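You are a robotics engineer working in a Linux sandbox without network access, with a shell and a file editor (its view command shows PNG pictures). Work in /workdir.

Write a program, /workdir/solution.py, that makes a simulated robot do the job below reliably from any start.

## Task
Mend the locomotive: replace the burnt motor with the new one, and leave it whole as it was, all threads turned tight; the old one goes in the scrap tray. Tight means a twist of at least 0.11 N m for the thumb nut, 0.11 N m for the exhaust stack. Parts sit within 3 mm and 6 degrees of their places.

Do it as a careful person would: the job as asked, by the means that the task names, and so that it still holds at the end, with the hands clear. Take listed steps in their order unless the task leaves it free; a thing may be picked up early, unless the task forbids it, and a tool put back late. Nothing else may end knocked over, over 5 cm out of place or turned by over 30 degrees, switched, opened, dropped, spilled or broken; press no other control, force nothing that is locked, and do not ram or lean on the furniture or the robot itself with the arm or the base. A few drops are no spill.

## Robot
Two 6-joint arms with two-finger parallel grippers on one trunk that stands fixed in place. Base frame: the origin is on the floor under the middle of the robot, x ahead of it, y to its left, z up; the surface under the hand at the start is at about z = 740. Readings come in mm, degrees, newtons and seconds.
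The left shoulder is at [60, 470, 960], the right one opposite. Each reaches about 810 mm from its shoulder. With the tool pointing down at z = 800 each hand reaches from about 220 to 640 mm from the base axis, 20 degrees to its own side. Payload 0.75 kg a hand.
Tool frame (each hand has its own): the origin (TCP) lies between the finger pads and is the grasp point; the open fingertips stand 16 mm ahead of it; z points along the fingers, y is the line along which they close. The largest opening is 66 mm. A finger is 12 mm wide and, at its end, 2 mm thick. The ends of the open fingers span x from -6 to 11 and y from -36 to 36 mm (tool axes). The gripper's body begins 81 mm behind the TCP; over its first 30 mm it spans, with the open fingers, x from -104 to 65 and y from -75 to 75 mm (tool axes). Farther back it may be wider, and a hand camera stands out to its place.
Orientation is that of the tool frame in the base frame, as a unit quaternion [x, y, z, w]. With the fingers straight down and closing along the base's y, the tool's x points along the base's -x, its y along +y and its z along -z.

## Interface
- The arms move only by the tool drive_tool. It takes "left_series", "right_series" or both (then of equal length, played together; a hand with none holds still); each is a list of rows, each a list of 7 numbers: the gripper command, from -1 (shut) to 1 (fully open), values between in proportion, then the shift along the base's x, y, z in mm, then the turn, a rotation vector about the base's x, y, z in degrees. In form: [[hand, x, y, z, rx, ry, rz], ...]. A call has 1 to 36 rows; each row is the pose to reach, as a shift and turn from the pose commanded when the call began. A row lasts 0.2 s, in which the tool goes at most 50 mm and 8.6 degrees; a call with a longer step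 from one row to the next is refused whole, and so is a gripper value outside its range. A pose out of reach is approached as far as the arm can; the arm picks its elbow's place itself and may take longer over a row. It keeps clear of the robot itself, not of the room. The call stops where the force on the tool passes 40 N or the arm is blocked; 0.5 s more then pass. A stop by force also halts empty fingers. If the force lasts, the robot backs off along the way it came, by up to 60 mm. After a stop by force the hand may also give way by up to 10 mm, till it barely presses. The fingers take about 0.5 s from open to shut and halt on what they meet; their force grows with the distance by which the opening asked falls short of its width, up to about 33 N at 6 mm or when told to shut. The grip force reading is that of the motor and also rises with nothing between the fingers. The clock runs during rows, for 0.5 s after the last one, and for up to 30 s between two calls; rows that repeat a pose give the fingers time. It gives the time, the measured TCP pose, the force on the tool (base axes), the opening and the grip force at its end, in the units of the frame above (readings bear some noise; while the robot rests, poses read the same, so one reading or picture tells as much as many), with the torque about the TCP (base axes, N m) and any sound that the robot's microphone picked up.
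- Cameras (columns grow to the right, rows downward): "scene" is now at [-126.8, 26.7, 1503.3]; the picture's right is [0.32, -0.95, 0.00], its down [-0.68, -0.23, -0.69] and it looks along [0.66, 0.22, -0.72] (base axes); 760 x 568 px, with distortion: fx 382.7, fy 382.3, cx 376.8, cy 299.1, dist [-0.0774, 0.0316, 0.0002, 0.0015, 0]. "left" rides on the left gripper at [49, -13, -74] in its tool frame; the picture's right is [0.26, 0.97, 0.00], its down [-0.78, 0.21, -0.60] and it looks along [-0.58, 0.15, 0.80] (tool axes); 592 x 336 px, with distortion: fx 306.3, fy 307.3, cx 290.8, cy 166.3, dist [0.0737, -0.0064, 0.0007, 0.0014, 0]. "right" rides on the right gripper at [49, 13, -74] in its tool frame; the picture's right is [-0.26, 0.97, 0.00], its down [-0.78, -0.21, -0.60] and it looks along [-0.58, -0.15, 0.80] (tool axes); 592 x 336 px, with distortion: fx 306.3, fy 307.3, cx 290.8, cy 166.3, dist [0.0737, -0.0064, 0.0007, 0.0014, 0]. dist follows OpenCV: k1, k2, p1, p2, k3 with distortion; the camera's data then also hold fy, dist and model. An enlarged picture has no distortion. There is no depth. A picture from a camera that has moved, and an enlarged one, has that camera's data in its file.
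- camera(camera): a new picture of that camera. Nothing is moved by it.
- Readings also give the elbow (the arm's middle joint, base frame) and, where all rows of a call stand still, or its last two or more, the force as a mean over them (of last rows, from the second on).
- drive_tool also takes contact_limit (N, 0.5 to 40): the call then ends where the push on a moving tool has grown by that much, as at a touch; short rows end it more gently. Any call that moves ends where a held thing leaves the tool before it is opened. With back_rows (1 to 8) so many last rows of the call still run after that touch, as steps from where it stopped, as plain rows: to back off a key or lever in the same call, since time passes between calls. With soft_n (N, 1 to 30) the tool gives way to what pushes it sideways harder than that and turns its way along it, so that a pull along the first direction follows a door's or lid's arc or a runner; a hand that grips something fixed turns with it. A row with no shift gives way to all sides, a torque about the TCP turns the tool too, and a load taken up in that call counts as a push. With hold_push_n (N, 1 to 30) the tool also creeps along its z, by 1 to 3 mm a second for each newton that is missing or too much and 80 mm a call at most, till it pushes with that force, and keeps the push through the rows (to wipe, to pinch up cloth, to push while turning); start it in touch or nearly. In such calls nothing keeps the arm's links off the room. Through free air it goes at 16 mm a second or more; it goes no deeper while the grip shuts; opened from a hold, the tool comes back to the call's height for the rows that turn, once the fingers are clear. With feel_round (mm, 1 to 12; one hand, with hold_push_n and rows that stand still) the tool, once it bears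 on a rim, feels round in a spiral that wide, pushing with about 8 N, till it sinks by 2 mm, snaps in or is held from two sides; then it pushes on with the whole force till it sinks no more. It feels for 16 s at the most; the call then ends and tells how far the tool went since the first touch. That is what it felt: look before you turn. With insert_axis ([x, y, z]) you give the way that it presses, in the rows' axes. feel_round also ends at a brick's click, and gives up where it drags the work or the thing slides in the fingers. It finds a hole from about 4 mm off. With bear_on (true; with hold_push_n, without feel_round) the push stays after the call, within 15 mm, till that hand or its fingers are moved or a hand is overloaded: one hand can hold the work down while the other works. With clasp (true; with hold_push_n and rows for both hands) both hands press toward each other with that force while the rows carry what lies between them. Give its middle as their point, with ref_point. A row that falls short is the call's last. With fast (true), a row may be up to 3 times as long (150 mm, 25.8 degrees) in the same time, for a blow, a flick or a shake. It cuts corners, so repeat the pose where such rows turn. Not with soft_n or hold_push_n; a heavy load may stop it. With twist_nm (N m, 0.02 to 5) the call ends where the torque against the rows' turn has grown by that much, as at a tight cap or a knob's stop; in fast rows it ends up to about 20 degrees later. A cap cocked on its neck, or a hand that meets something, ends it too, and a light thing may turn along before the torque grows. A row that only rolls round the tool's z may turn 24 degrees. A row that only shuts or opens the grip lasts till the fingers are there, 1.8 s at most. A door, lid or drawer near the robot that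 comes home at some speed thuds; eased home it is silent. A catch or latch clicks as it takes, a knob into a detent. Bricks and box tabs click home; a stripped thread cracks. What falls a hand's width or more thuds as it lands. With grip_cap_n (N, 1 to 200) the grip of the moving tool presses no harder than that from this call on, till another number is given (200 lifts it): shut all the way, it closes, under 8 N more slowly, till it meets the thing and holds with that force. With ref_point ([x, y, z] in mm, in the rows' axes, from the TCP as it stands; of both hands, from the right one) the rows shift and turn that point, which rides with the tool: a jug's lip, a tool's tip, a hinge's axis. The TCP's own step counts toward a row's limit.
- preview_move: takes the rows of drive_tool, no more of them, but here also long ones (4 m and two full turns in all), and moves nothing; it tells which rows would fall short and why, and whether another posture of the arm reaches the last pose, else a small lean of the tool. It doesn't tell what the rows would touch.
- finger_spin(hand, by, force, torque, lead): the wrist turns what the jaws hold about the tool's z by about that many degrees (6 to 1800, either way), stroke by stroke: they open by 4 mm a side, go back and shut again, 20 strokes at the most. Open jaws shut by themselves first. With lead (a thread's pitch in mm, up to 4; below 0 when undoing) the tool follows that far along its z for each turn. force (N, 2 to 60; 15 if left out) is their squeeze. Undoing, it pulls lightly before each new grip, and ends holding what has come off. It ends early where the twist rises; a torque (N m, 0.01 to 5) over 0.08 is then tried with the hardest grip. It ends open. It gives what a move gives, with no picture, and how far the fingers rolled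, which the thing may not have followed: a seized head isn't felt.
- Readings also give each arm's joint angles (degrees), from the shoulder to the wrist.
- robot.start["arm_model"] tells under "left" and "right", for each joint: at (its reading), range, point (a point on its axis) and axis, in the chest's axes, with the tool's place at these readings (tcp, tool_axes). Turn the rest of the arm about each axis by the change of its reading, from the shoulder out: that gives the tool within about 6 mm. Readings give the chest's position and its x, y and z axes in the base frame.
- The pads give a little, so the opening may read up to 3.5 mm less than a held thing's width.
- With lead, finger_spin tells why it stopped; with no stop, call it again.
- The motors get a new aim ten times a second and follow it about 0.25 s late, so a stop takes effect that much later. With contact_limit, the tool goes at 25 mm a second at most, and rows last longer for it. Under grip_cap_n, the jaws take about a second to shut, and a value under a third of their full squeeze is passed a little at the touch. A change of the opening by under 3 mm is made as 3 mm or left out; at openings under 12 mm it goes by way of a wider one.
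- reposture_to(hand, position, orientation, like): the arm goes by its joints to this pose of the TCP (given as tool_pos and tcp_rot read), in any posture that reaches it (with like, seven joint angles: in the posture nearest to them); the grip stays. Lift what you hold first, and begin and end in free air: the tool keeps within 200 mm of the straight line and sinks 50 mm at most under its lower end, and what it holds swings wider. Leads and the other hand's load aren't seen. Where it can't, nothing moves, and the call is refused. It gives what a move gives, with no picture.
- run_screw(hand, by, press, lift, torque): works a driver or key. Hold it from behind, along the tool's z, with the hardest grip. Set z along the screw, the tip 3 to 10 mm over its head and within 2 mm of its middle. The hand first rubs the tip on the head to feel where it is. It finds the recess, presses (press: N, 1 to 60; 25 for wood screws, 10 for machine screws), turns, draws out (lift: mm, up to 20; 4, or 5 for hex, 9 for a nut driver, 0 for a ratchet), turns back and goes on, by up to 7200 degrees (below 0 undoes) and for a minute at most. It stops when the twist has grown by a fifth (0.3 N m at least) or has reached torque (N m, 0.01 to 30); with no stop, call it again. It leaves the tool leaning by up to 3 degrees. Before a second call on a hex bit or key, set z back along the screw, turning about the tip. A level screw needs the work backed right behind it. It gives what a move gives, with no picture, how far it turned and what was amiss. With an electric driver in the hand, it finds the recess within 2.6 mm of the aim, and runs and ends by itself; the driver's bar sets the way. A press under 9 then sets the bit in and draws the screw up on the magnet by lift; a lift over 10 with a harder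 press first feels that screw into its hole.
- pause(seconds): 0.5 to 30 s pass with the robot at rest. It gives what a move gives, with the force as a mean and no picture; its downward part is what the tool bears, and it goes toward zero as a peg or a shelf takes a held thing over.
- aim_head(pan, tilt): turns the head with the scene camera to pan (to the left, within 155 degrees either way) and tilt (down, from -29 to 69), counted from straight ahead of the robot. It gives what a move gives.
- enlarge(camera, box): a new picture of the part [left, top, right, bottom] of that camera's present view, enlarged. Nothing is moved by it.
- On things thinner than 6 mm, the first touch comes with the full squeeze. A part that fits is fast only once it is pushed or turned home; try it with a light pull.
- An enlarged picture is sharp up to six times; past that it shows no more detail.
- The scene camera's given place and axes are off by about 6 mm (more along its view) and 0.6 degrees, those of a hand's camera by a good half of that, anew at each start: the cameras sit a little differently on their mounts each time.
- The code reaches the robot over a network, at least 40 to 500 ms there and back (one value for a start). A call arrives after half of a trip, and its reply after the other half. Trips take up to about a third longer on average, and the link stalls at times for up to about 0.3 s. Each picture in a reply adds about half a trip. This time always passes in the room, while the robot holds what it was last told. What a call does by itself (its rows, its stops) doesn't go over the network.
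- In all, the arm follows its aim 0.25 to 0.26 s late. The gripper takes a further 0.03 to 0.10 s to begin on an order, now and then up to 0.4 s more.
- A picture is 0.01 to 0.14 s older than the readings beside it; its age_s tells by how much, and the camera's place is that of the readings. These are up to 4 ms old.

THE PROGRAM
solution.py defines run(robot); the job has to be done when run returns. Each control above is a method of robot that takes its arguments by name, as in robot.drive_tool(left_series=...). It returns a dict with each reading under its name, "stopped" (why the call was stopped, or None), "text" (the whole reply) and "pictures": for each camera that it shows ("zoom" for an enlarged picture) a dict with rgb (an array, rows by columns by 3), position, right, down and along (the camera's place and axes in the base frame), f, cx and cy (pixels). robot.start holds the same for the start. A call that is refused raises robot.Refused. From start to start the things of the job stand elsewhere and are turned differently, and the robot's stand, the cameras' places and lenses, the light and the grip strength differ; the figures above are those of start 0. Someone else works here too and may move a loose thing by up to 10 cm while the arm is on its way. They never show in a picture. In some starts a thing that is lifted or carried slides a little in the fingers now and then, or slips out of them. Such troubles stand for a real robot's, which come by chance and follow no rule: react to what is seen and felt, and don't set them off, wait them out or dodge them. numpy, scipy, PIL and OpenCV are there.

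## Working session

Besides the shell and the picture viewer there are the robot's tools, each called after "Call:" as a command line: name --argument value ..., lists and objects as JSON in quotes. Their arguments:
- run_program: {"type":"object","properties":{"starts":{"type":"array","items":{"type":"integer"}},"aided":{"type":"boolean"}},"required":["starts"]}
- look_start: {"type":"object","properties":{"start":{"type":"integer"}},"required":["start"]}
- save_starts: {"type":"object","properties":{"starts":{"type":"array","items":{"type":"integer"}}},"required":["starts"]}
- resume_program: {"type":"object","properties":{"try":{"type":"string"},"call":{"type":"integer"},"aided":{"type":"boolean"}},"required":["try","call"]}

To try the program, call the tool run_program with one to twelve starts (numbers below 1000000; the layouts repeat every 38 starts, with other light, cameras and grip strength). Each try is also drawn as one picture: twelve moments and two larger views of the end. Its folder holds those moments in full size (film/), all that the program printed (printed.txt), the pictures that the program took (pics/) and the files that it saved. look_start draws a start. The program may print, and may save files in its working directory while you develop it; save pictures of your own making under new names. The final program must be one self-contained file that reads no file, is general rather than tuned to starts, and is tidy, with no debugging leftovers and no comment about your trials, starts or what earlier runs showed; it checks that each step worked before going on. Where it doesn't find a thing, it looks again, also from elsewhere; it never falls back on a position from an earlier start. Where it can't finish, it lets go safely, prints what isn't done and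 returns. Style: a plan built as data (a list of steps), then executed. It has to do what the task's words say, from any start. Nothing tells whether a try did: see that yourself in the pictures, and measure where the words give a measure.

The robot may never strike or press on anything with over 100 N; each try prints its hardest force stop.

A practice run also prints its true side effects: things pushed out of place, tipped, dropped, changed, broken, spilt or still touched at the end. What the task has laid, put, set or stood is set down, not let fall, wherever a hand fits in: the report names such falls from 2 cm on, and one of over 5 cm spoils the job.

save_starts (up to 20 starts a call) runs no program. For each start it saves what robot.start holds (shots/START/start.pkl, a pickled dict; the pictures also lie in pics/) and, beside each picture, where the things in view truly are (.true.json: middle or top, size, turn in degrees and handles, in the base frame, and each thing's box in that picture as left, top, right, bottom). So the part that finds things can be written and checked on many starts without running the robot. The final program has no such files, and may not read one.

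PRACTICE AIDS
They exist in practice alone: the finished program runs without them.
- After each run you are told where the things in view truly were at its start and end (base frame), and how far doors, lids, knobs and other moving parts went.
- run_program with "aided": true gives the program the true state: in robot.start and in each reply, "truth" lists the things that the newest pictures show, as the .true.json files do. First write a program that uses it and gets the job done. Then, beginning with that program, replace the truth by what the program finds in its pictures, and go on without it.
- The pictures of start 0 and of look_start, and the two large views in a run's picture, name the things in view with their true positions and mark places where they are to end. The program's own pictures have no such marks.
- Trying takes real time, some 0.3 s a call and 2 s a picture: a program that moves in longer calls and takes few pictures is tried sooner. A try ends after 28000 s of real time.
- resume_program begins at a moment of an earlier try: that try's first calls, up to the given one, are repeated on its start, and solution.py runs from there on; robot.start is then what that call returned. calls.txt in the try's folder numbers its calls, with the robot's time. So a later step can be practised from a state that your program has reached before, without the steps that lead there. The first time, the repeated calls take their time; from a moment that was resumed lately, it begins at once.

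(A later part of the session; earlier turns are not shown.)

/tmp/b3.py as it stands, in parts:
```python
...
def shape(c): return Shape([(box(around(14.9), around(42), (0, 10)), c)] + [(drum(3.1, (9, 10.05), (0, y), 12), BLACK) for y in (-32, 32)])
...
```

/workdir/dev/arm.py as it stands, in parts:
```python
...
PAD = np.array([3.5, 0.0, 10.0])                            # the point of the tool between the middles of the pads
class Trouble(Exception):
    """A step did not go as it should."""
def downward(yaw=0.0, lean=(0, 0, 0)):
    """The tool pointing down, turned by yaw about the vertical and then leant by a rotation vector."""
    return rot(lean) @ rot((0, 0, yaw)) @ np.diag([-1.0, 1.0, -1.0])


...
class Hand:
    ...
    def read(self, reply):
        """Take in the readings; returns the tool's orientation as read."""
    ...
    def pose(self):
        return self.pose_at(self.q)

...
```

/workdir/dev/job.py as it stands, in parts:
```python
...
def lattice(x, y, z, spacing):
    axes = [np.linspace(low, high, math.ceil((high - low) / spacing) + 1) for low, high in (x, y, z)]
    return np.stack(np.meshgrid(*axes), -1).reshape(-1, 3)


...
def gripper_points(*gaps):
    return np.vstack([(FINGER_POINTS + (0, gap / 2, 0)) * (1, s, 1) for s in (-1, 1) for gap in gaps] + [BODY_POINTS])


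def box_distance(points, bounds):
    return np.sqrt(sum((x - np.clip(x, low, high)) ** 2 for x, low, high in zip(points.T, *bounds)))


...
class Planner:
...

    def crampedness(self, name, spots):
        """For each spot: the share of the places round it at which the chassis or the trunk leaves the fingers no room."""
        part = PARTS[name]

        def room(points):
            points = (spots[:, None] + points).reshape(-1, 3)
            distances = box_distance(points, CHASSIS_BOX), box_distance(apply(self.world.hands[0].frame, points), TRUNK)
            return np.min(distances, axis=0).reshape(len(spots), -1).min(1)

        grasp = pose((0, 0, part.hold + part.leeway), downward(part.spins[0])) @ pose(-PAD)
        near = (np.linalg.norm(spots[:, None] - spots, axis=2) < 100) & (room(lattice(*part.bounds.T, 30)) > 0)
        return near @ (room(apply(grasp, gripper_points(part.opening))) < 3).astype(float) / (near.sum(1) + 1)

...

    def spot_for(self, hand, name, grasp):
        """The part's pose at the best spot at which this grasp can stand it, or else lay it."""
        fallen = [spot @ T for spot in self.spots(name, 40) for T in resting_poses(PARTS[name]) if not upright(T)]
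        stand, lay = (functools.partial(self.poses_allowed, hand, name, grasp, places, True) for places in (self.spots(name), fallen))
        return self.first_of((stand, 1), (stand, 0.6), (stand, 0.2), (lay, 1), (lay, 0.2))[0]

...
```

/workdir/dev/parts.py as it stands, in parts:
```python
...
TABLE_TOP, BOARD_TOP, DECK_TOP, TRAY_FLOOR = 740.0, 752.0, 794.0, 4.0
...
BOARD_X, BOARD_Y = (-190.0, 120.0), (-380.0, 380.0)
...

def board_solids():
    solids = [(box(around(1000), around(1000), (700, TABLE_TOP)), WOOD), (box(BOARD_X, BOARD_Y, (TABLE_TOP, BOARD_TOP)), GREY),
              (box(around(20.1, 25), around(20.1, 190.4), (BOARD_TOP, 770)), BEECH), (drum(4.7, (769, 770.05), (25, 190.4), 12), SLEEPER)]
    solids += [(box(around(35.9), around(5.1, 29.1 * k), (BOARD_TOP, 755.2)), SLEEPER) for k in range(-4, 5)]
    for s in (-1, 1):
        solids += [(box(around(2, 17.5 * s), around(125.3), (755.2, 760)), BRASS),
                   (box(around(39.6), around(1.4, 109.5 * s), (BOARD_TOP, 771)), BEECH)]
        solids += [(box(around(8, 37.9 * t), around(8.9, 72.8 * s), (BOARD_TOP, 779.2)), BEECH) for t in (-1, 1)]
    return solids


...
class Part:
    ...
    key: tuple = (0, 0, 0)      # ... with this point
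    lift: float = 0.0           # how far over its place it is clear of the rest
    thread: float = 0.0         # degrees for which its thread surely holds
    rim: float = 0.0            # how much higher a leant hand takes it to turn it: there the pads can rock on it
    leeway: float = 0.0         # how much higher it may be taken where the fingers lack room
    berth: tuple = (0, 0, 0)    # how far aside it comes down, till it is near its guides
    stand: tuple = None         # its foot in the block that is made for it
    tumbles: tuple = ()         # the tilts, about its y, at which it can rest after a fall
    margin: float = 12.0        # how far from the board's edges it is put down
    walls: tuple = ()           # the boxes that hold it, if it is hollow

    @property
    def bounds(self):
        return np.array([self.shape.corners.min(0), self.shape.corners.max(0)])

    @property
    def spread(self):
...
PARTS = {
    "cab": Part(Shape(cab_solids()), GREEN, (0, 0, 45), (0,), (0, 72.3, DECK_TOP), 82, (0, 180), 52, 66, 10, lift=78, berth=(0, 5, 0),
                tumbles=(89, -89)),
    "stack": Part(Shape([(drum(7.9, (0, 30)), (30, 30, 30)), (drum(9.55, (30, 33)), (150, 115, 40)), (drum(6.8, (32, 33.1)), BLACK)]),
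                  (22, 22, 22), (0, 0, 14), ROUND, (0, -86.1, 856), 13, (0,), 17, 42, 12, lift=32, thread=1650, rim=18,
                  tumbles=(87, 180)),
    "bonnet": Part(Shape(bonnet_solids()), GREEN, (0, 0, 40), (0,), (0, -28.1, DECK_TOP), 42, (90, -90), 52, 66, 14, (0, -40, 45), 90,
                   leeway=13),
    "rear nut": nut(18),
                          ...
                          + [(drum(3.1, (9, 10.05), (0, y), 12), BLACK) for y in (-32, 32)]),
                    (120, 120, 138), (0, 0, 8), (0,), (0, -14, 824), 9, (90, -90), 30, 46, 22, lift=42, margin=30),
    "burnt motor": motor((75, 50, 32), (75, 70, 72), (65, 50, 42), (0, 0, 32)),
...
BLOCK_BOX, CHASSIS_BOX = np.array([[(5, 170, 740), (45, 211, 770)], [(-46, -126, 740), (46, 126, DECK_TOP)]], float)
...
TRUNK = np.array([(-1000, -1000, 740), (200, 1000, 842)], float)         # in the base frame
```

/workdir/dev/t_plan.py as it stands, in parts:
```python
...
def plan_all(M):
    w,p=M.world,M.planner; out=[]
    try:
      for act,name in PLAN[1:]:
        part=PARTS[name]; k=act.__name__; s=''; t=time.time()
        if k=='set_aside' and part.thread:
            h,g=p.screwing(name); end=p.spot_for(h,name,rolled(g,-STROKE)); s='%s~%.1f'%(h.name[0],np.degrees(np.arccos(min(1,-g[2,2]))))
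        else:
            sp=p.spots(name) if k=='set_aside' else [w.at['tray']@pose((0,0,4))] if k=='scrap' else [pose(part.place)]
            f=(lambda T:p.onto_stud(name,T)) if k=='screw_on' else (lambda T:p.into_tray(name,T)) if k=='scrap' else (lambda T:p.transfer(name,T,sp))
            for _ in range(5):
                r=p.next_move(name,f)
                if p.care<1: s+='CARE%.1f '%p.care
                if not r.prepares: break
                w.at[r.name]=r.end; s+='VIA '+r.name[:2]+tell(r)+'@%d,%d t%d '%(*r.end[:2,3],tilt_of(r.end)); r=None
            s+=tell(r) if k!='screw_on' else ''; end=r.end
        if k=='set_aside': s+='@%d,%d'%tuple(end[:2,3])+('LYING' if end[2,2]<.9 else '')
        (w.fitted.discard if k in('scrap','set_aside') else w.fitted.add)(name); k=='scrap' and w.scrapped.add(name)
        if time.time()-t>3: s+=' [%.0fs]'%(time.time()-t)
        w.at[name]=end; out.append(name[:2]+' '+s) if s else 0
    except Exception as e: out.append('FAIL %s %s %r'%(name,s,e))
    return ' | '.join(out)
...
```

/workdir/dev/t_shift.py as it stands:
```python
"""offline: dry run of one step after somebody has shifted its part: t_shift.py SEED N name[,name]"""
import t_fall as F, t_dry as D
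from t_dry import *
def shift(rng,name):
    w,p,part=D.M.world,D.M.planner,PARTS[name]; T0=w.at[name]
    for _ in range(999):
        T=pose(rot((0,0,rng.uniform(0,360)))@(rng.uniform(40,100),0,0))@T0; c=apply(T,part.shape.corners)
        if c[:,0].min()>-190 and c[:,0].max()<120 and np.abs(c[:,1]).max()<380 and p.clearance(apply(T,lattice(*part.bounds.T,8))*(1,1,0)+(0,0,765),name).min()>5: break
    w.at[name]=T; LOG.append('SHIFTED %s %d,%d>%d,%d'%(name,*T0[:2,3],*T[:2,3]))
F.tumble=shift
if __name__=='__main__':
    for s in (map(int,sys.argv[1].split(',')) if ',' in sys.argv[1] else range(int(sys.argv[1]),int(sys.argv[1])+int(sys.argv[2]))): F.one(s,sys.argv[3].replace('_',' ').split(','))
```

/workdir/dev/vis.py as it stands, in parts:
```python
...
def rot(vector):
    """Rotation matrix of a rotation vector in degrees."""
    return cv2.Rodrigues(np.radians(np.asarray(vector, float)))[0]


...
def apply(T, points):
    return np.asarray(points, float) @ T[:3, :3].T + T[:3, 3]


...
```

```bash
cd /workdir; cat dev/t_fall.py; cat dev/t_dry.py; sed -n 1,361p dev/arm.py | grep -n "def " ; sed -n '/def line/,/def ease/p' dev/arm.py
```

```text
"""offline: dry run of one step after its part has fallen: t_fall.py SEED N name[,name] [tilt]"""
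import t_dry as D
from t_dry import *
def upto(M,k):
    w,p=M.world,M.planner
    for act,name in PLAN[1:k]:
        a=act.__name__; part=PARTS[name]
        if a=='set_aside':
            if part.thread: h,g=p.screwing(name); end=p.spot_for(h,name,rolled(g,-STROKE))
            else: sp=p.spots(name); end=p.next_move(name,lambda T:p.transfer(name,T,sp)).end
            w.fitted.discard(name)
        elif a=='scrap': end=w.at['tray']@pose((0,0,4)); w.fitted.discard(name); w.scrapped.add(name)
        else: end=pose(part.place); w.fitted.add(name)
        w.at[name]=end
def one(seed,names,tilt=None):
    rng=np.random.default_rng(seed); n=rng.integers(38); name=rng.choice(names); part=PARTS[name]
    M,C=world_for(n); D.M=M; D.VIEWS={k:View(M.hands[0].robot.start['pictures'][k]) for k in ('left','right')}
    for h in M.hands: h.torque=0; h.last_view=D.VIEWS[h.name]
    k=[i for i,(a,x) in enumerate(PLAN) if x==name][-1]; upto(M,k); LOG.clear(); ST.clear(); CUR[0]=name
    keep=part.tumbles
    if tilt is not None: part.tumbles=(tilt,)
    tumble(rng,name); part.tumbles=keep; t=time.time(); ok='ok  '
    try: PLAN[k][0](M,name); M.rest()
    except Exception as e: ok='FAIL'; LOG.append('%r %s'%(e,[f.name for f in traceback.extract_tb(e.__traceback__)][-3:]))
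    print(ok,seed,n,C[:2],'%.0fs'%(time.time()-t),list(dict.fromkeys(LOG)),flush=True); return M
if __name__=='__main__':
    for s in range(int(sys.argv[1]),int(sys.argv[1])+int(sys.argv[2])): one(s,sys.argv[3].replace('_',' ').split(','),int(sys.argv[4]) if len(sys.argv)>4 else None)
"""offline: kinematic dry run of the whole job with an ideal arm and ideal vision"""
from t_plan import *
import traceback, job as J, arm as A
LOG=[]; ST={}
def note(k,v,tag,op=min):
    if k not in ST or op(ST[k][0],v)!=ST[k][0]: ST[k]=(v,tag)
def caller():
    return '/'.join([f.name for f in traceback.extract_stack() if f.filename.endswith('job.py') and f.name not in('perform',)][-2:])+':'+CUR[0][:2]
CUR=['']
def follow(h,path,**o):
    prev=h.q
    for q in path:
        if (q<h.chain.limits[0]+1).any() or (q>h.chain.limits[1]-1).any(): LOG.append('LIMIT %s %s'%(caller(),q.round()))
        note('bend',round(wrist_bend(q),2),caller()); note('J3',round(q[2]),caller())
        if np.abs(q-prev).max()>30: LOG.append('JUMP %s %s->%s'%(caller(),prev.round(),q.round()))
        prev=q
        pts=apply(h.pose_at(q),gripper_points(h.gap)); w=M.world
        c=M.planner.clearance(pts,w.held[1] if w.held else TARGET[0]).min()
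        if c<=0: LOG.append('HIT %s'%caller())
    h.q=path[-1].copy(); h.stopped=None; return len(path)
TARGET=[None]
def steer(h,goal,point,depth=0):
    follow(h,[h.joints_for(pose(goal-apply(h.pose,point))@h.pose)])
def set_gap(h,gap): h.grip=-1 if gap==0 else 0; h.gap=gap or PARTS[TARGET[0]].width
def press(h,f):
    w=M.world
    if 'set_down' in caller(): follow(h,h.line(h.q,raised(h.pose,-7)))
def view(h):
    note('viewJ3',round(h.q[2]),caller()); h.last_view=VIEWS[h.name]; return None
Hand.follow,Hand.steer,Hand.set_gap,Hand.press,Hand.view,Hand.restate=follow,steer,set_gap,press,view,lambda h:None
_take=Mender.take
def take(m,h,name,T,g): TARGET[0]=name; _take(m,h,name,T,g)
Mender.take=take
_line=Hand.line
def line(h,q,T,*a,**k):
    p=_line(h,q,T,*a,**k)
    if sys._getframe(1).f_code.co_name=='move' and len(p)>2 and np.allclose(np.diff(p,2,axis=0),0,atol=1e-9): LOG.append('joint-space %s'%caller())
    return p
Hand.line=line
W=World
W.find_loco=lambda w:None; W.survey=lambda w,*a:None; W.calibrate=lambda w,h:h.view(); W.take_bearings=lambda w,h,**k:h.view()
W.sight_loose=lambda w,h,v,n,T:T; W.sight_held=lambda w,v:None; W.sight_over_place=lambda w:w.held[0].view()
W.height_over_place=lambda w,h,n,g:(h.view(),10)[1]
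def cf(w,n): w.fitted.add(n); return True
def cs(w,n): w.scrapped.add(n); return True
W.check_fitted,W.check_scrapped=cf,cs
def tighten(m,h,name,g):
    r=h.rolled; m.stroke(h,name,g,2*STROKE); m.undone[name]=0; abs(r)<100 and LOG.append('swivel %s to %d lean %.1f'%(name,r,180-tilt_of(h.pose))); m.regrip(h,name,g,-STROKE); return True
Mender.tighten=tighten
_un=Mender.unscrew
def unscrew(m,h,name,g): m.undone[name]=PARTS[name].thread-300; _un(m,h,name,g)
Mender.unscrew=unscrew
_nm=Planner.next_move
def nm(p,name,f):
    r=_nm(p,name,f)
    if r.prepares or p.care<1: LOG.append('%s%s %s t%d>%d c%.1f'%('via ' if r.prepares else '',r.name[:2],tell(r),tilt_of(r.start),tilt_of(r.end),p.care))
    return r
Planner.next_move=nm
def tumble(rng,name):
    w,p,part=M.world,M.planner,PARTS[name]
    tl=rng.choice([t for t in part.tumbles if not (part.thread and t==180 and 'nut' in name)] or [0]); rests=[T for T in resting_poses(part) if abs(tilt_of(T)-abs(tl))<1]
    c=w.at[name][:2,3]
    for _ in range(999):
        T=pose((*(c+rng.uniform(-110,110,2)),752),rot((0,0,rng.uniform(0,30))))@rests[rng.integers(len(rests))]
        if -170<T[0,3]<105 and abs(T[1,3])<350 and p.clearance(apply(T,lattice(*part.bounds.T,8))*(1,1,0)+(0,0,765),name).min()>8: break
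    w.at[name]=T; w.fitted.discard(name); LOG.append('TUMBLED %s t%d @%d,%d'%(name,tilt_of(T),*T[:2,3]))
def dry(n,seed=None,what=None):
    global M,VIEWS
    LOG.clear(); ST.clear(); M,C=world_for(n); t=time.time(); rng=np.random.default_rng(seed)
    VIEWS={k:View(M.hands[0].robot.start['pictures'][k]) for k in ('left','right')}
    for h in M.hands: h.torque=0
    what=what or seed is not None and rng.choice(['rear nut','front nut','stack','new motor','new motor','burnt motor','cab','bonnet'])
    try:
        for k,(act,name) in enumerate(PLAN):
            CUR[0]=name
            if name==what and k>=7: tumble(rng,name)
            act(M,name); M.rest(); TARGET[0]=None
    except Exception as e: LOG.append('FAIL step %d %r %s'%(k,e,[f.name for f in traceback.extract_tb(e.__traceback__)][1:]))
    print(n,seed,C[:2],'%.0fs'%(time.time()-t),ST,list(dict.fromkeys(LOG)),flush=True)
if __name__=='__main__':
    for a in sys.argv[1:]:
        a=a.split(':'); dry(int(a[0]),int(a[1]) if len(a)>1 else None,a[2] if len(a)>2 else None)
19:def downward(yaw=0.0, lean=(0, 0, 0)):
24:def raised(T, height):
28:def wrist_bend(q):
33:def elbow_rows(elbow, change):
38:def drawn_in(T, arm, length):
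46:    def __init__(self, start, name):
59:    def forward(self, q):
70:    def stretch(self, T):
74:    def within_reach(self, T):
78:    def posture(self, T):
89:    def inverse(self, T, q):
105:    def __init__(self, robot, name):
120:    def forget_errors(self):
124:    def read(self, reply):
138:    def view(self):
147:    def pose_at(self, q):
151:    def pose(self):
155:    def holds(self):
159:    def rolled(self):
164:    def shoulder(self):
167:    def stretch(self, T):
170:    def within(self, T, reach):
173:    def joints_for(self, T, exactly=True):
182:    def sensitivity(self):
186:    def pose_doubt(self):
191:    def learn(self, T, info):
201:    def friction(self, q):
206:    def command(self):
213:    def restate(self):
223:    def drive(self, rows, slack, **options):
244:    def follow(self, path, **options):
267:    def line(self, q, T, step=35.0, turn=7.0):
285:    def move(self, T, step=35.0):
291:    def steer(self, goal, point, depth=0.4):
318:    def ease(self, goal, point, within=0.4, depth=0.25, tries=6):
328:    def plumb(self, goal, point, step=5.0):
336:    def press(self, force):
340:    def lower_till_touch(self):
344:    def roll(self, centre, angle, step, **options):
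352:    def swivel(self, centre, angle):
359:    def set_gap(self, gap):
    def line(self, q, T, step=35.0, turn=7.0):
        """Joint readings along the straight way from q to T; the last joint turns the way round that its range allows.

        Where that way would straighten the wrist, the joints just turn evenly.
        """
        goal = self.joints_for(T)
        start, end = (self.chain.forward(np.r_[joints[:5], 0])[0] for joints in (q, goal))
        way, roll = offset(start, end), goal[5] - q[5]
        swing = np.linalg.norm(way[3:] + (0, 0, self.side * roll))
        count = math.ceil(max(np.linalg.norm(way[:3]) / step, swing / turn, abs(roll) / 12, 1e-9))
        at, path = np.r_[q[:5], 0], []
        for share in np.arange(1, count + 1) / count:
            at = self.chain.inverse(self.chain.within_reach(twist(way * share, start[:3, 3]) @ start), at)
            path.append(np.r_[at[:5], at[5] + q[5] + share * roll])
            if wrist_bend(at) < 0.15:
                return list(np.linspace(q, goal, 2 * count + 1)[1:])
        return path

    def move(self, T, step=35.0):
        """Go straight to T, by at most `step` in each row."""
        path = self.line(self.q, T, step)
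        while path:
            path = path[self.follow(path):]

    def steer(self, goal, point, depth=0.4):
        """One short shift that takes a point of the tool to the goal in spite of friction; depth weighs a miss in height.

        The arm takes turns only in coarse steps, so fine work is done with shifts alone.
        """
        T, J = self.chain.forward(self.q)
        lever = J[:3] + np.radians(np.cross(J[3:].T, T[:3, :3] @ point)).T
        changes = np.linalg.inv(J)[:, :3]
        way = self.frame[:3, :3] @ (goal - apply(self.pose, point))
        play = self.friction(self.q)[1]
        grid = np.stack(np.meshgrid(*[np.linspace(-1, 1, 11)] * 3), -1).reshape(-1, 3) * (0.5, 1, 1)
        grid = grid @ (changes @ np.linalg.inv(changes[:3])).T
        best, bend = changes @ way, 0
        for span in (1.8, 1.0, 0.3, 0.08, 0.02):
            slack = self.slack + best + grid * span
            went = slack - (1 - CREEP) * np.clip(slack, -play, play)
            miss = went @ lever.T + bend - way
            miss[:, 2] *= depth + 0.03 * np.abs(miss[:, 2])
            taken_up = slack - went - self.slack
            k = np.argmin((miss ** 2).sum(1) + (taken_up[:, :3] ** 2) @ (0.15, 0.15, 0.3))
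            best = best + grid[k] * span
            bend = apply(self.chain.forward(self.q + went[k])[0], point) - apply(T, point) - lever @ went[k]
        command = self.command()[0]
        shift = offset(self.chain.forward(command)[0], self.chain.forward(command + best)[0]) * (1, 1, 1, 0, 0, 0)
        count = min(36, math.ceil(max(np.linalg.norm(shift) / 4, elbow_rows(self.q[2], went[k, 2]), 1e-9)))
        self.drive([shift * (k + 1) / count for k in range(count)], self.slack + best)

    def ease(self, goal, point, within=0.4, depth=0.25, tries=6):
```

```bash
cd /workdir; ls; ls runs 2>/dev/null | tail -15
```

```text
dev
pics
runs
shots
solution.py
start0
061_start143
061_start29
062_start219
062_start30
062_start31
062_start32
062_start33
062_start34
062_start35
062_start36
062_start37
062_start58
063_start30
063_start58
start11.pkl
```

```bash
cd /workdir/dev; cp job.py job_v10a.py; python - <<'EOF'
s=open('job.py').read()
a=s.index('    def crampedness'); b=s.index('    def spot_for')
new='''    def crampedness(self, name, spots, turn):
        """For each spot: the share of the places round it at which the chassis or the trunk leaves the fingers no room."""
        part = PARTS[name]

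        def room(points):
            points = (spots[:, None] + apply(turn, points)).reshape(-1, 3)
            distances = box_distance(points, CHASSIS_BOX), box_distance(apply(self.world.hands[0].frame, points), TRUNK)
            return np.min(distances, axis=0).reshape(len(spots), -1).min(1)

        grasp = pose((0, 0, part.hold + part.leeway), downward(part.spins[0])) @ pose(-PAD)
        near = (np.linalg.norm(spots[:, None] - spots, axis=2) < 100) & (room(lattice(*part.bounds.T, 30)) > 0)
        return near @ (room(apply(grasp, gripper_points(part.opening))) < 3).astype(float) / (near.sum(1) + 1)

    def rated_spots(self, name, yaw, spacing):
        """The poses on the board for a part that is turned by this angle, each after its cost."""
        part, turn = PARTS[name], pose(rotation=rot((0, 0, yaw)))
        bounds, inward = bounds_of(apply(turn, part.shape.corners)), np.array([1, -1]) * part.margin
        spots = lattice(BOARD_X + inward - bounds[:, 0], BOARD_Y + inward - bounds[:, 1], (BOARD_TOP, BOARD_TOP), spacing)
        others = [(BLOCK_BOX, 40), (CHASSIS_BOX, 60 + 0.6 * bounds[1, 2])]
        for other, T in self.world.at.items():
            if other != name and other not in self.world.fitted:
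                area = bounds_of(apply(T, PARTS[other].shape.corners))
                others.append((area, (60 if other in ("tray", "new motor") else 30) + 0.6 * max(bounds[1, 2], area[1, 2] - BOARD_TOP)))
        room = np.min([box_distance(spots[:, :2], (area - bounds[::-1])[:, :2]) / wanted for area, wanted in others], axis=0)
        from_trunk = apply(self.world.hands[0].frame, spots)[:, 0] + bounds[0, 0] - TRUNK[1, 0]
        cost = np.linalg.norm(spots - part.place, axis=1) + 0.5 * np.maximum(spots[:, 0], -60) + abs(yaw)
        cost += 600 * np.maximum(1 - room, 0) + 25 * np.maximum(45 - from_trunk, 0)
        if len(part.parking) > 1:
            cost += 3000 * self.crampedness(name, spots, turn)
        return [(cost[k], pose(spots[k]) @ turn) for k in np.flatnonzero((room > 0.15) & (from_trunk > 20))]

    def spots(self, name, spacing=15):
        """Poses on the board for a part: the roomy ones first, and of those the near ones."""
        rated = sorted((spot for yaw in PARTS[name].parking for spot in self.rated_spots(name, yaw, spacing)), key=lambda spot: spot[0])
        if not rated:
            raise Trouble(f"there is no room for the {name}")
        return [T for _, T in rated]

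'''
s=s[:a]+new+s[b:]
open('job.py','w').write(s)
p=open('parts.py').read()
p=p.replace('''    margin: float = 12.0 ''','''    parking: tuple = (0,)       # the turns with which it may be put down
    margin: float = 12.0 ''')
p=p.replace("leeway=13),","leeway=13, parking=(0, 90)),").replace("lift=42, margin=30),","lift=42, parking=(0, 90), margin=30),")
p=p.replace("        return np.array([self.shape.corners.min(0), self.shape.corners.max(0)])","        return bounds_of(self.shape.corners)")
p=p.replace('''def board_solids():''','''def bounds_of(points):
    return np.array([points.min(0), points.max(0)])


def board_solids():''')
open('parts.py','w').write(p)
t=open('t_plan.py').read()
t=t.replace("s+='@%d,%d'%tuple(end[:2,3])+(","s+='@%d,%d'%tuple(end[:2,3])+('X' if abs(end[0,0])<.5 and len(part.parking)>1 else '')+(")
open('t_plan.py','w').write(t)
EOF
export OMP_NUM_THREADS=1; (python t_plan.py 5 8 9 11 26 35 > /tmp/a.txt &  python t_plan.py 0 1 2 6 4 3 29 34 > /tmp/b.txt; wait); cat /tmp/a.txt /tmp/b.txt | cut -c1-330
```

```text
5 [385. -45.] 2s ca l+0(-126,-130)@-49,191 | st r~1.0@-94,-209 | bo r+0(-39,-144)@6,-192X | re r~1.0@-79,-298 | fr r~1.0@-79,-357 | ba r+0(-38,-62)@-42,-278 | bu r+0(-8,-10) | ne l+18(71,140) | ba r+0(-62,-38) | bo r+0(-144,-39) | ca l+0(-130,-126)
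8 [385. -95.] 3s ca r+6(-122,-137)@-93,-212 | st r~1.0@-94,-358 | bo r+0(-42,-152)@35,-192X | re r~1.0@-94,14 | fr r~1.0@-94,149 | ba r+0(-41,-122)@-104,-37X | bu r+0(-11,12) | ne l+34(7,129) | ba r+0(-122,-41) | bo r+0(-152,-42) | ca r+6(-137,-122)
9 [385.   5.] 2s ca l+0(50,27)@-93,340 | st r~1.0@-94,-209 | bo r+0(-35,-139)@6,-192X | re l~1.0@83,268 | fr r~1.0@-79,-298 | ba r+0(-35,-152)@-48,-335X | bu r+0(-5,-3) | ne l+6(7,143) | ba r+0(-152,-35) | bo r+0(-139,-35) | ca l+0(27,50)
11 [385.  55.] 3s ca l+0(46,39)@-93,221 | st r~1.0@-94,-209 | bo l+0(143,-164)@-63,340X | re l~1.0@97,343 | fr l~1.0@-94,-89 | ba l+0(142,123)@75,146 | bu r+12(142,1) | ne l+0(-34,-7) | ba l+0(123,142) | bo l+0(-164,143) | ca l+0(39,46)
26 [385. 105.] 2s ca l+0(41,22)@-93,266 | st l~1.0@-123,-179 | bo l+0(140,134)@-92,133 | re l~1.0@38,357 | fr l~1.0@97,357 | ba l+0(139,118)@75,146 | bu r+26(136,-39) | ne l+0(-12,-10) | ba l+0(118,139) | bo l+0(134,140) | ca l+0(22,41)
35 [385.  55.] 1s ca l+0(46,32)@-93,266 | st r~1.0@-94,-209 | bo l+0(143,155)@-92,-103 | re l~1.0@-94,89 | fr l~1.0@-94,29 | ba l+0(142,123)@75,146 | bu r+12(142,1) | ne l+0(-10,-7) | ba l+0(123,142) | bo l+0(155,143) | ca l+0(32,46)
0 [435. 105.] 2s ca l+0(37,27)@-136,236 | st l~7.0@-138,-89 | bo l+0(136,142)@-136,44 | re l~1.0@-138,-164 | fr l~1.0@-94,-134 | ba l+0(134,100)@75,278 | bu VIA bul+26(106,145)@-128,-237 t0 r+0(-6,3) | ne l+0(-13,-14) | ba l+0(100,134) | bo l+0(142,136) | ca l+0(27,37)
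1 [435.  55.] 1s ca l+0(42,34)@-136,251 | st r~5.0@-138,-89 | bo l+12(133,134)@-136,44 | re l~1.0@83,178 | fr l~6.5@-138,-134 | ba l+0(138,108)@75,264 | bu r+26(127,44) | ne l+0(-10,-11) | ba l+0(108,138) | bo l+12(134,133) | ca l+0(34,42)
2 [435. -95.] 2s ca r+18(-119,-121)@-136,-242 | st r~1.0@-138,-89 | bo r+0(-46,-29)@-136,44 | re r~1.0@-5,-178 | fr r~1.0@-94,-119 | ba r+0(133,113)@75,-176 | bu r+0(-16,11) | ne l+42(64,117) | ba r+0(113,133) | bo r+0(-29,-46) | ca r+18(-121,-119)
6 [435.   5.] 1s ca l+0(45,45)@-136,221 | st r~1.0@-138,-89 | bo r+12(133,103)@-136,-280 | re l~4.5@-123,14 | fr r~1.5@-108,-149 | ba r+12(135,109)@-27,-205 | bu r+6(138,-5) | ne l+12(0,136) | ba r+12(109,135) | bo r+12(103,133) | ca l+0(45,45)
4 [435. -45.] 4s ca l+18(-119,-108)@-122,281 | st r~1.0@-138,-89 | bo r+0(-43,-58)@-136,-280 | re r~4.0@-123,14 | fr r~1.0@-123,74 | ba r+0(-42,-123)@-118,-37X | bu r+0(-12,-12) | ne VIA nel+102(114,-78)@74,200 t90 VIA nel-48(62,-115)@95,237 t0 l+26(-70,130) [3s] | ba r+0(-123,-42) | bo r+0(-58,-43) | ca l+18(-108,-119)
3 [485. -45.] 1s ca l+26(-119,-98)@-122,281 | st r~1.0@-138,-89 | bo r+12(126,95)@-150,-265 | re r~10.5@-123,14 | fr r~1.5@-123,74 | ba r+12(127,96)@-42,-234 | bu r+6(131,-12) | ne l+42(76,110) | ba r+12(96,127) | bo r+12(95,126) | ca l+26(-98,-119)
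29 [485. 105.] 2s ca l+0(34,26)@-136,221 | st l~13.5@-138,-89 | bo l+12(125,124)@-150,44 | re l~1.0@97,253 | fr l~6.0@-153,-164 | ba l+0(131,99)@45,278 | bu VIA bul+26(107,144)@-165,-237 t0 r+0(-7,0) | ne l+0(16,-18) | ba l+0(99,131) | bo l+12(124,125) | ca l+0(26,34)
34 [485. -95.] 7s ca r+26(-119,-96)@-136,71 | st r~1.0@-138,-89 | bo r+0(-50,-67)@-150,-265 | re r~3.5@-49,-193 | fr r~1.0@-64,-253 | ba r+0(-49,-52)@-101,-132 | bu r+0(-19,10) | ne VIA nel+12(-139,14)@-128,237 t0 r-34(-43,-86) [6s] | ba r+0(-52,-49) | bo r+0(-67,-50) | ca r+26(-96,-119)
```

```bash
cd /workdir/dev; export OMP_NUM_THREADS=1; N=cab,bonnet,stack,rear_nut,front_nut,ballast,new_motor; time (timeout 560 python t_shift.py 0 100 $N > /tmp/a.txt &  timeout 560 python t_shift.py 100 100 $N > /tmp/b.txt; wait); cat /tmp/a.txt /tmp/b.txt > /tmp/v10b.txt; wc -l /tmp/v10b.txt; grep FAIL /tmp/v10b.txt | cut -c1-300; grep -c HIT /tmp/v10b.txt
```

```text
200 /tmp/v10b.txt
FAIL 14 5 [385. -45.] 3s ['SHIFTED ballast -42,-278>-124,-304', 'via re r+0(-2,-27) t0>0 c1.0', 'via fr r+0(-14,-31) t0>0 c1.0', 'via st r+0(42,-122) t0>0 c1.0', "Trouble('no hand has the room or the reach') ['nm', 'next_move', 'first_of']"]
FAIL 17 28 [385.  55.] 2s ['SHIFTED ballast 75,146>-15,174', 'via re l+0(-14,-29) t0>0 c1.0', 'via bo l+0(-73,13) t0>0 c1.0', "Trouble('no hand has the room or the reach') ['nm', 'next_move', 'first_of']"]
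FAIL 28 25 [435.   5.] 3s ['SHIFTED ballast -27,-205>-71,-124', 'via fr r+0(20,-22) t0>0 c1.0', 'via st r+0(-1,-114) t0>0 c1.0', 'via bo r+0(-50,-143) t0>0 c1.0', "Trouble('no hand has the room or the reach') ['nm', 'next_move', 'first_of']"]
FAIL 72 36 [385.   5.] 3s ['SHIFTED ballast -48,-335>-76,-266', 'via fr r+0(-24,-28) t0>0 c1.0', 'via st r+0(48,-119) t0>0 c1.0', "Trouble('no hand has the room or the reach') ['nm', 'next_move', 'first_of']"]
FAIL 76 21 [385. -45.] 4s ['SHIFTED ballast -42,-278>-137,-260', 'via re r+0(-2,-27) t0>0 c1.0', 'via st r+0(42,-120) t0>0 c1.0', 'via bo r+6(30,154) t0>0 c1.0', "Trouble('no hand has the room or the reach') ['nm', 'next_move', 'first_of']"]
FAIL 79 4 [435. -45.] 1s ['SHIFTED new motor 84,226>-14,227', 'via ca l+0(42,35) t0>0 c1.0', "Trouble('no hand has the room or the reach') ['nm', 'next_move', 'first_of']"]
FAIL 104 26 [385. 105.] 0s ['SHIFTED ballast 75,146>77,62', "Trouble('no hand has the room or the reach') ['nm', 'next_move', 'first_of']"]
FAIL 114 6 [435.   5.] 1s ['SHIFTED ballast -27,-205>-49,-278', "Trouble('no hand has the room or the reach') ['nm', 'next_move', 'first_of']"]
FAIL 124 33 [485. -45.] 0s ['SHIFTED ballast -42,-234>-20,-330', "Trouble('no hand has the room or the reach') ['nm', 'next_move', 'first_of']"]
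FAIL 152 26 [385. 105.] 1s ['SHIFTED bonnet -92,133>-145,55', "Trouble('no hand has the room or the reach') ['nm', 'next_move', 'first_of']"]
FAIL 159 33 [485. -45.] 1s ['SHIFTED ballast -42,-234>-97,-263', "Trouble('no hand has the room or the reach') ['nm', 'next_move', 'first_of']"]
FAIL 176 8 [385. -95.] 1s ['SHIFTED new motor 13,280>70,356', "Trouble('there is no clear way') ['seat', 'travel', 'way']"]
FAIL 198 15 [385. -45.] 4s ['SHIFTED ballast -42,-278>-22,-319', 'via re r+0(-2,-27) t0>0 c1.0', 'via fr r+0(-14,-31) t0>0 c1.0', 'via bo r+6(30,154) t0>0 c1.0', "Trouble('no hand has the room or the reach') ['nm', 'next_move', 'first_of']"]
0
real	3m49.792s
user	7m17.176s
sys	0m12.713s
```

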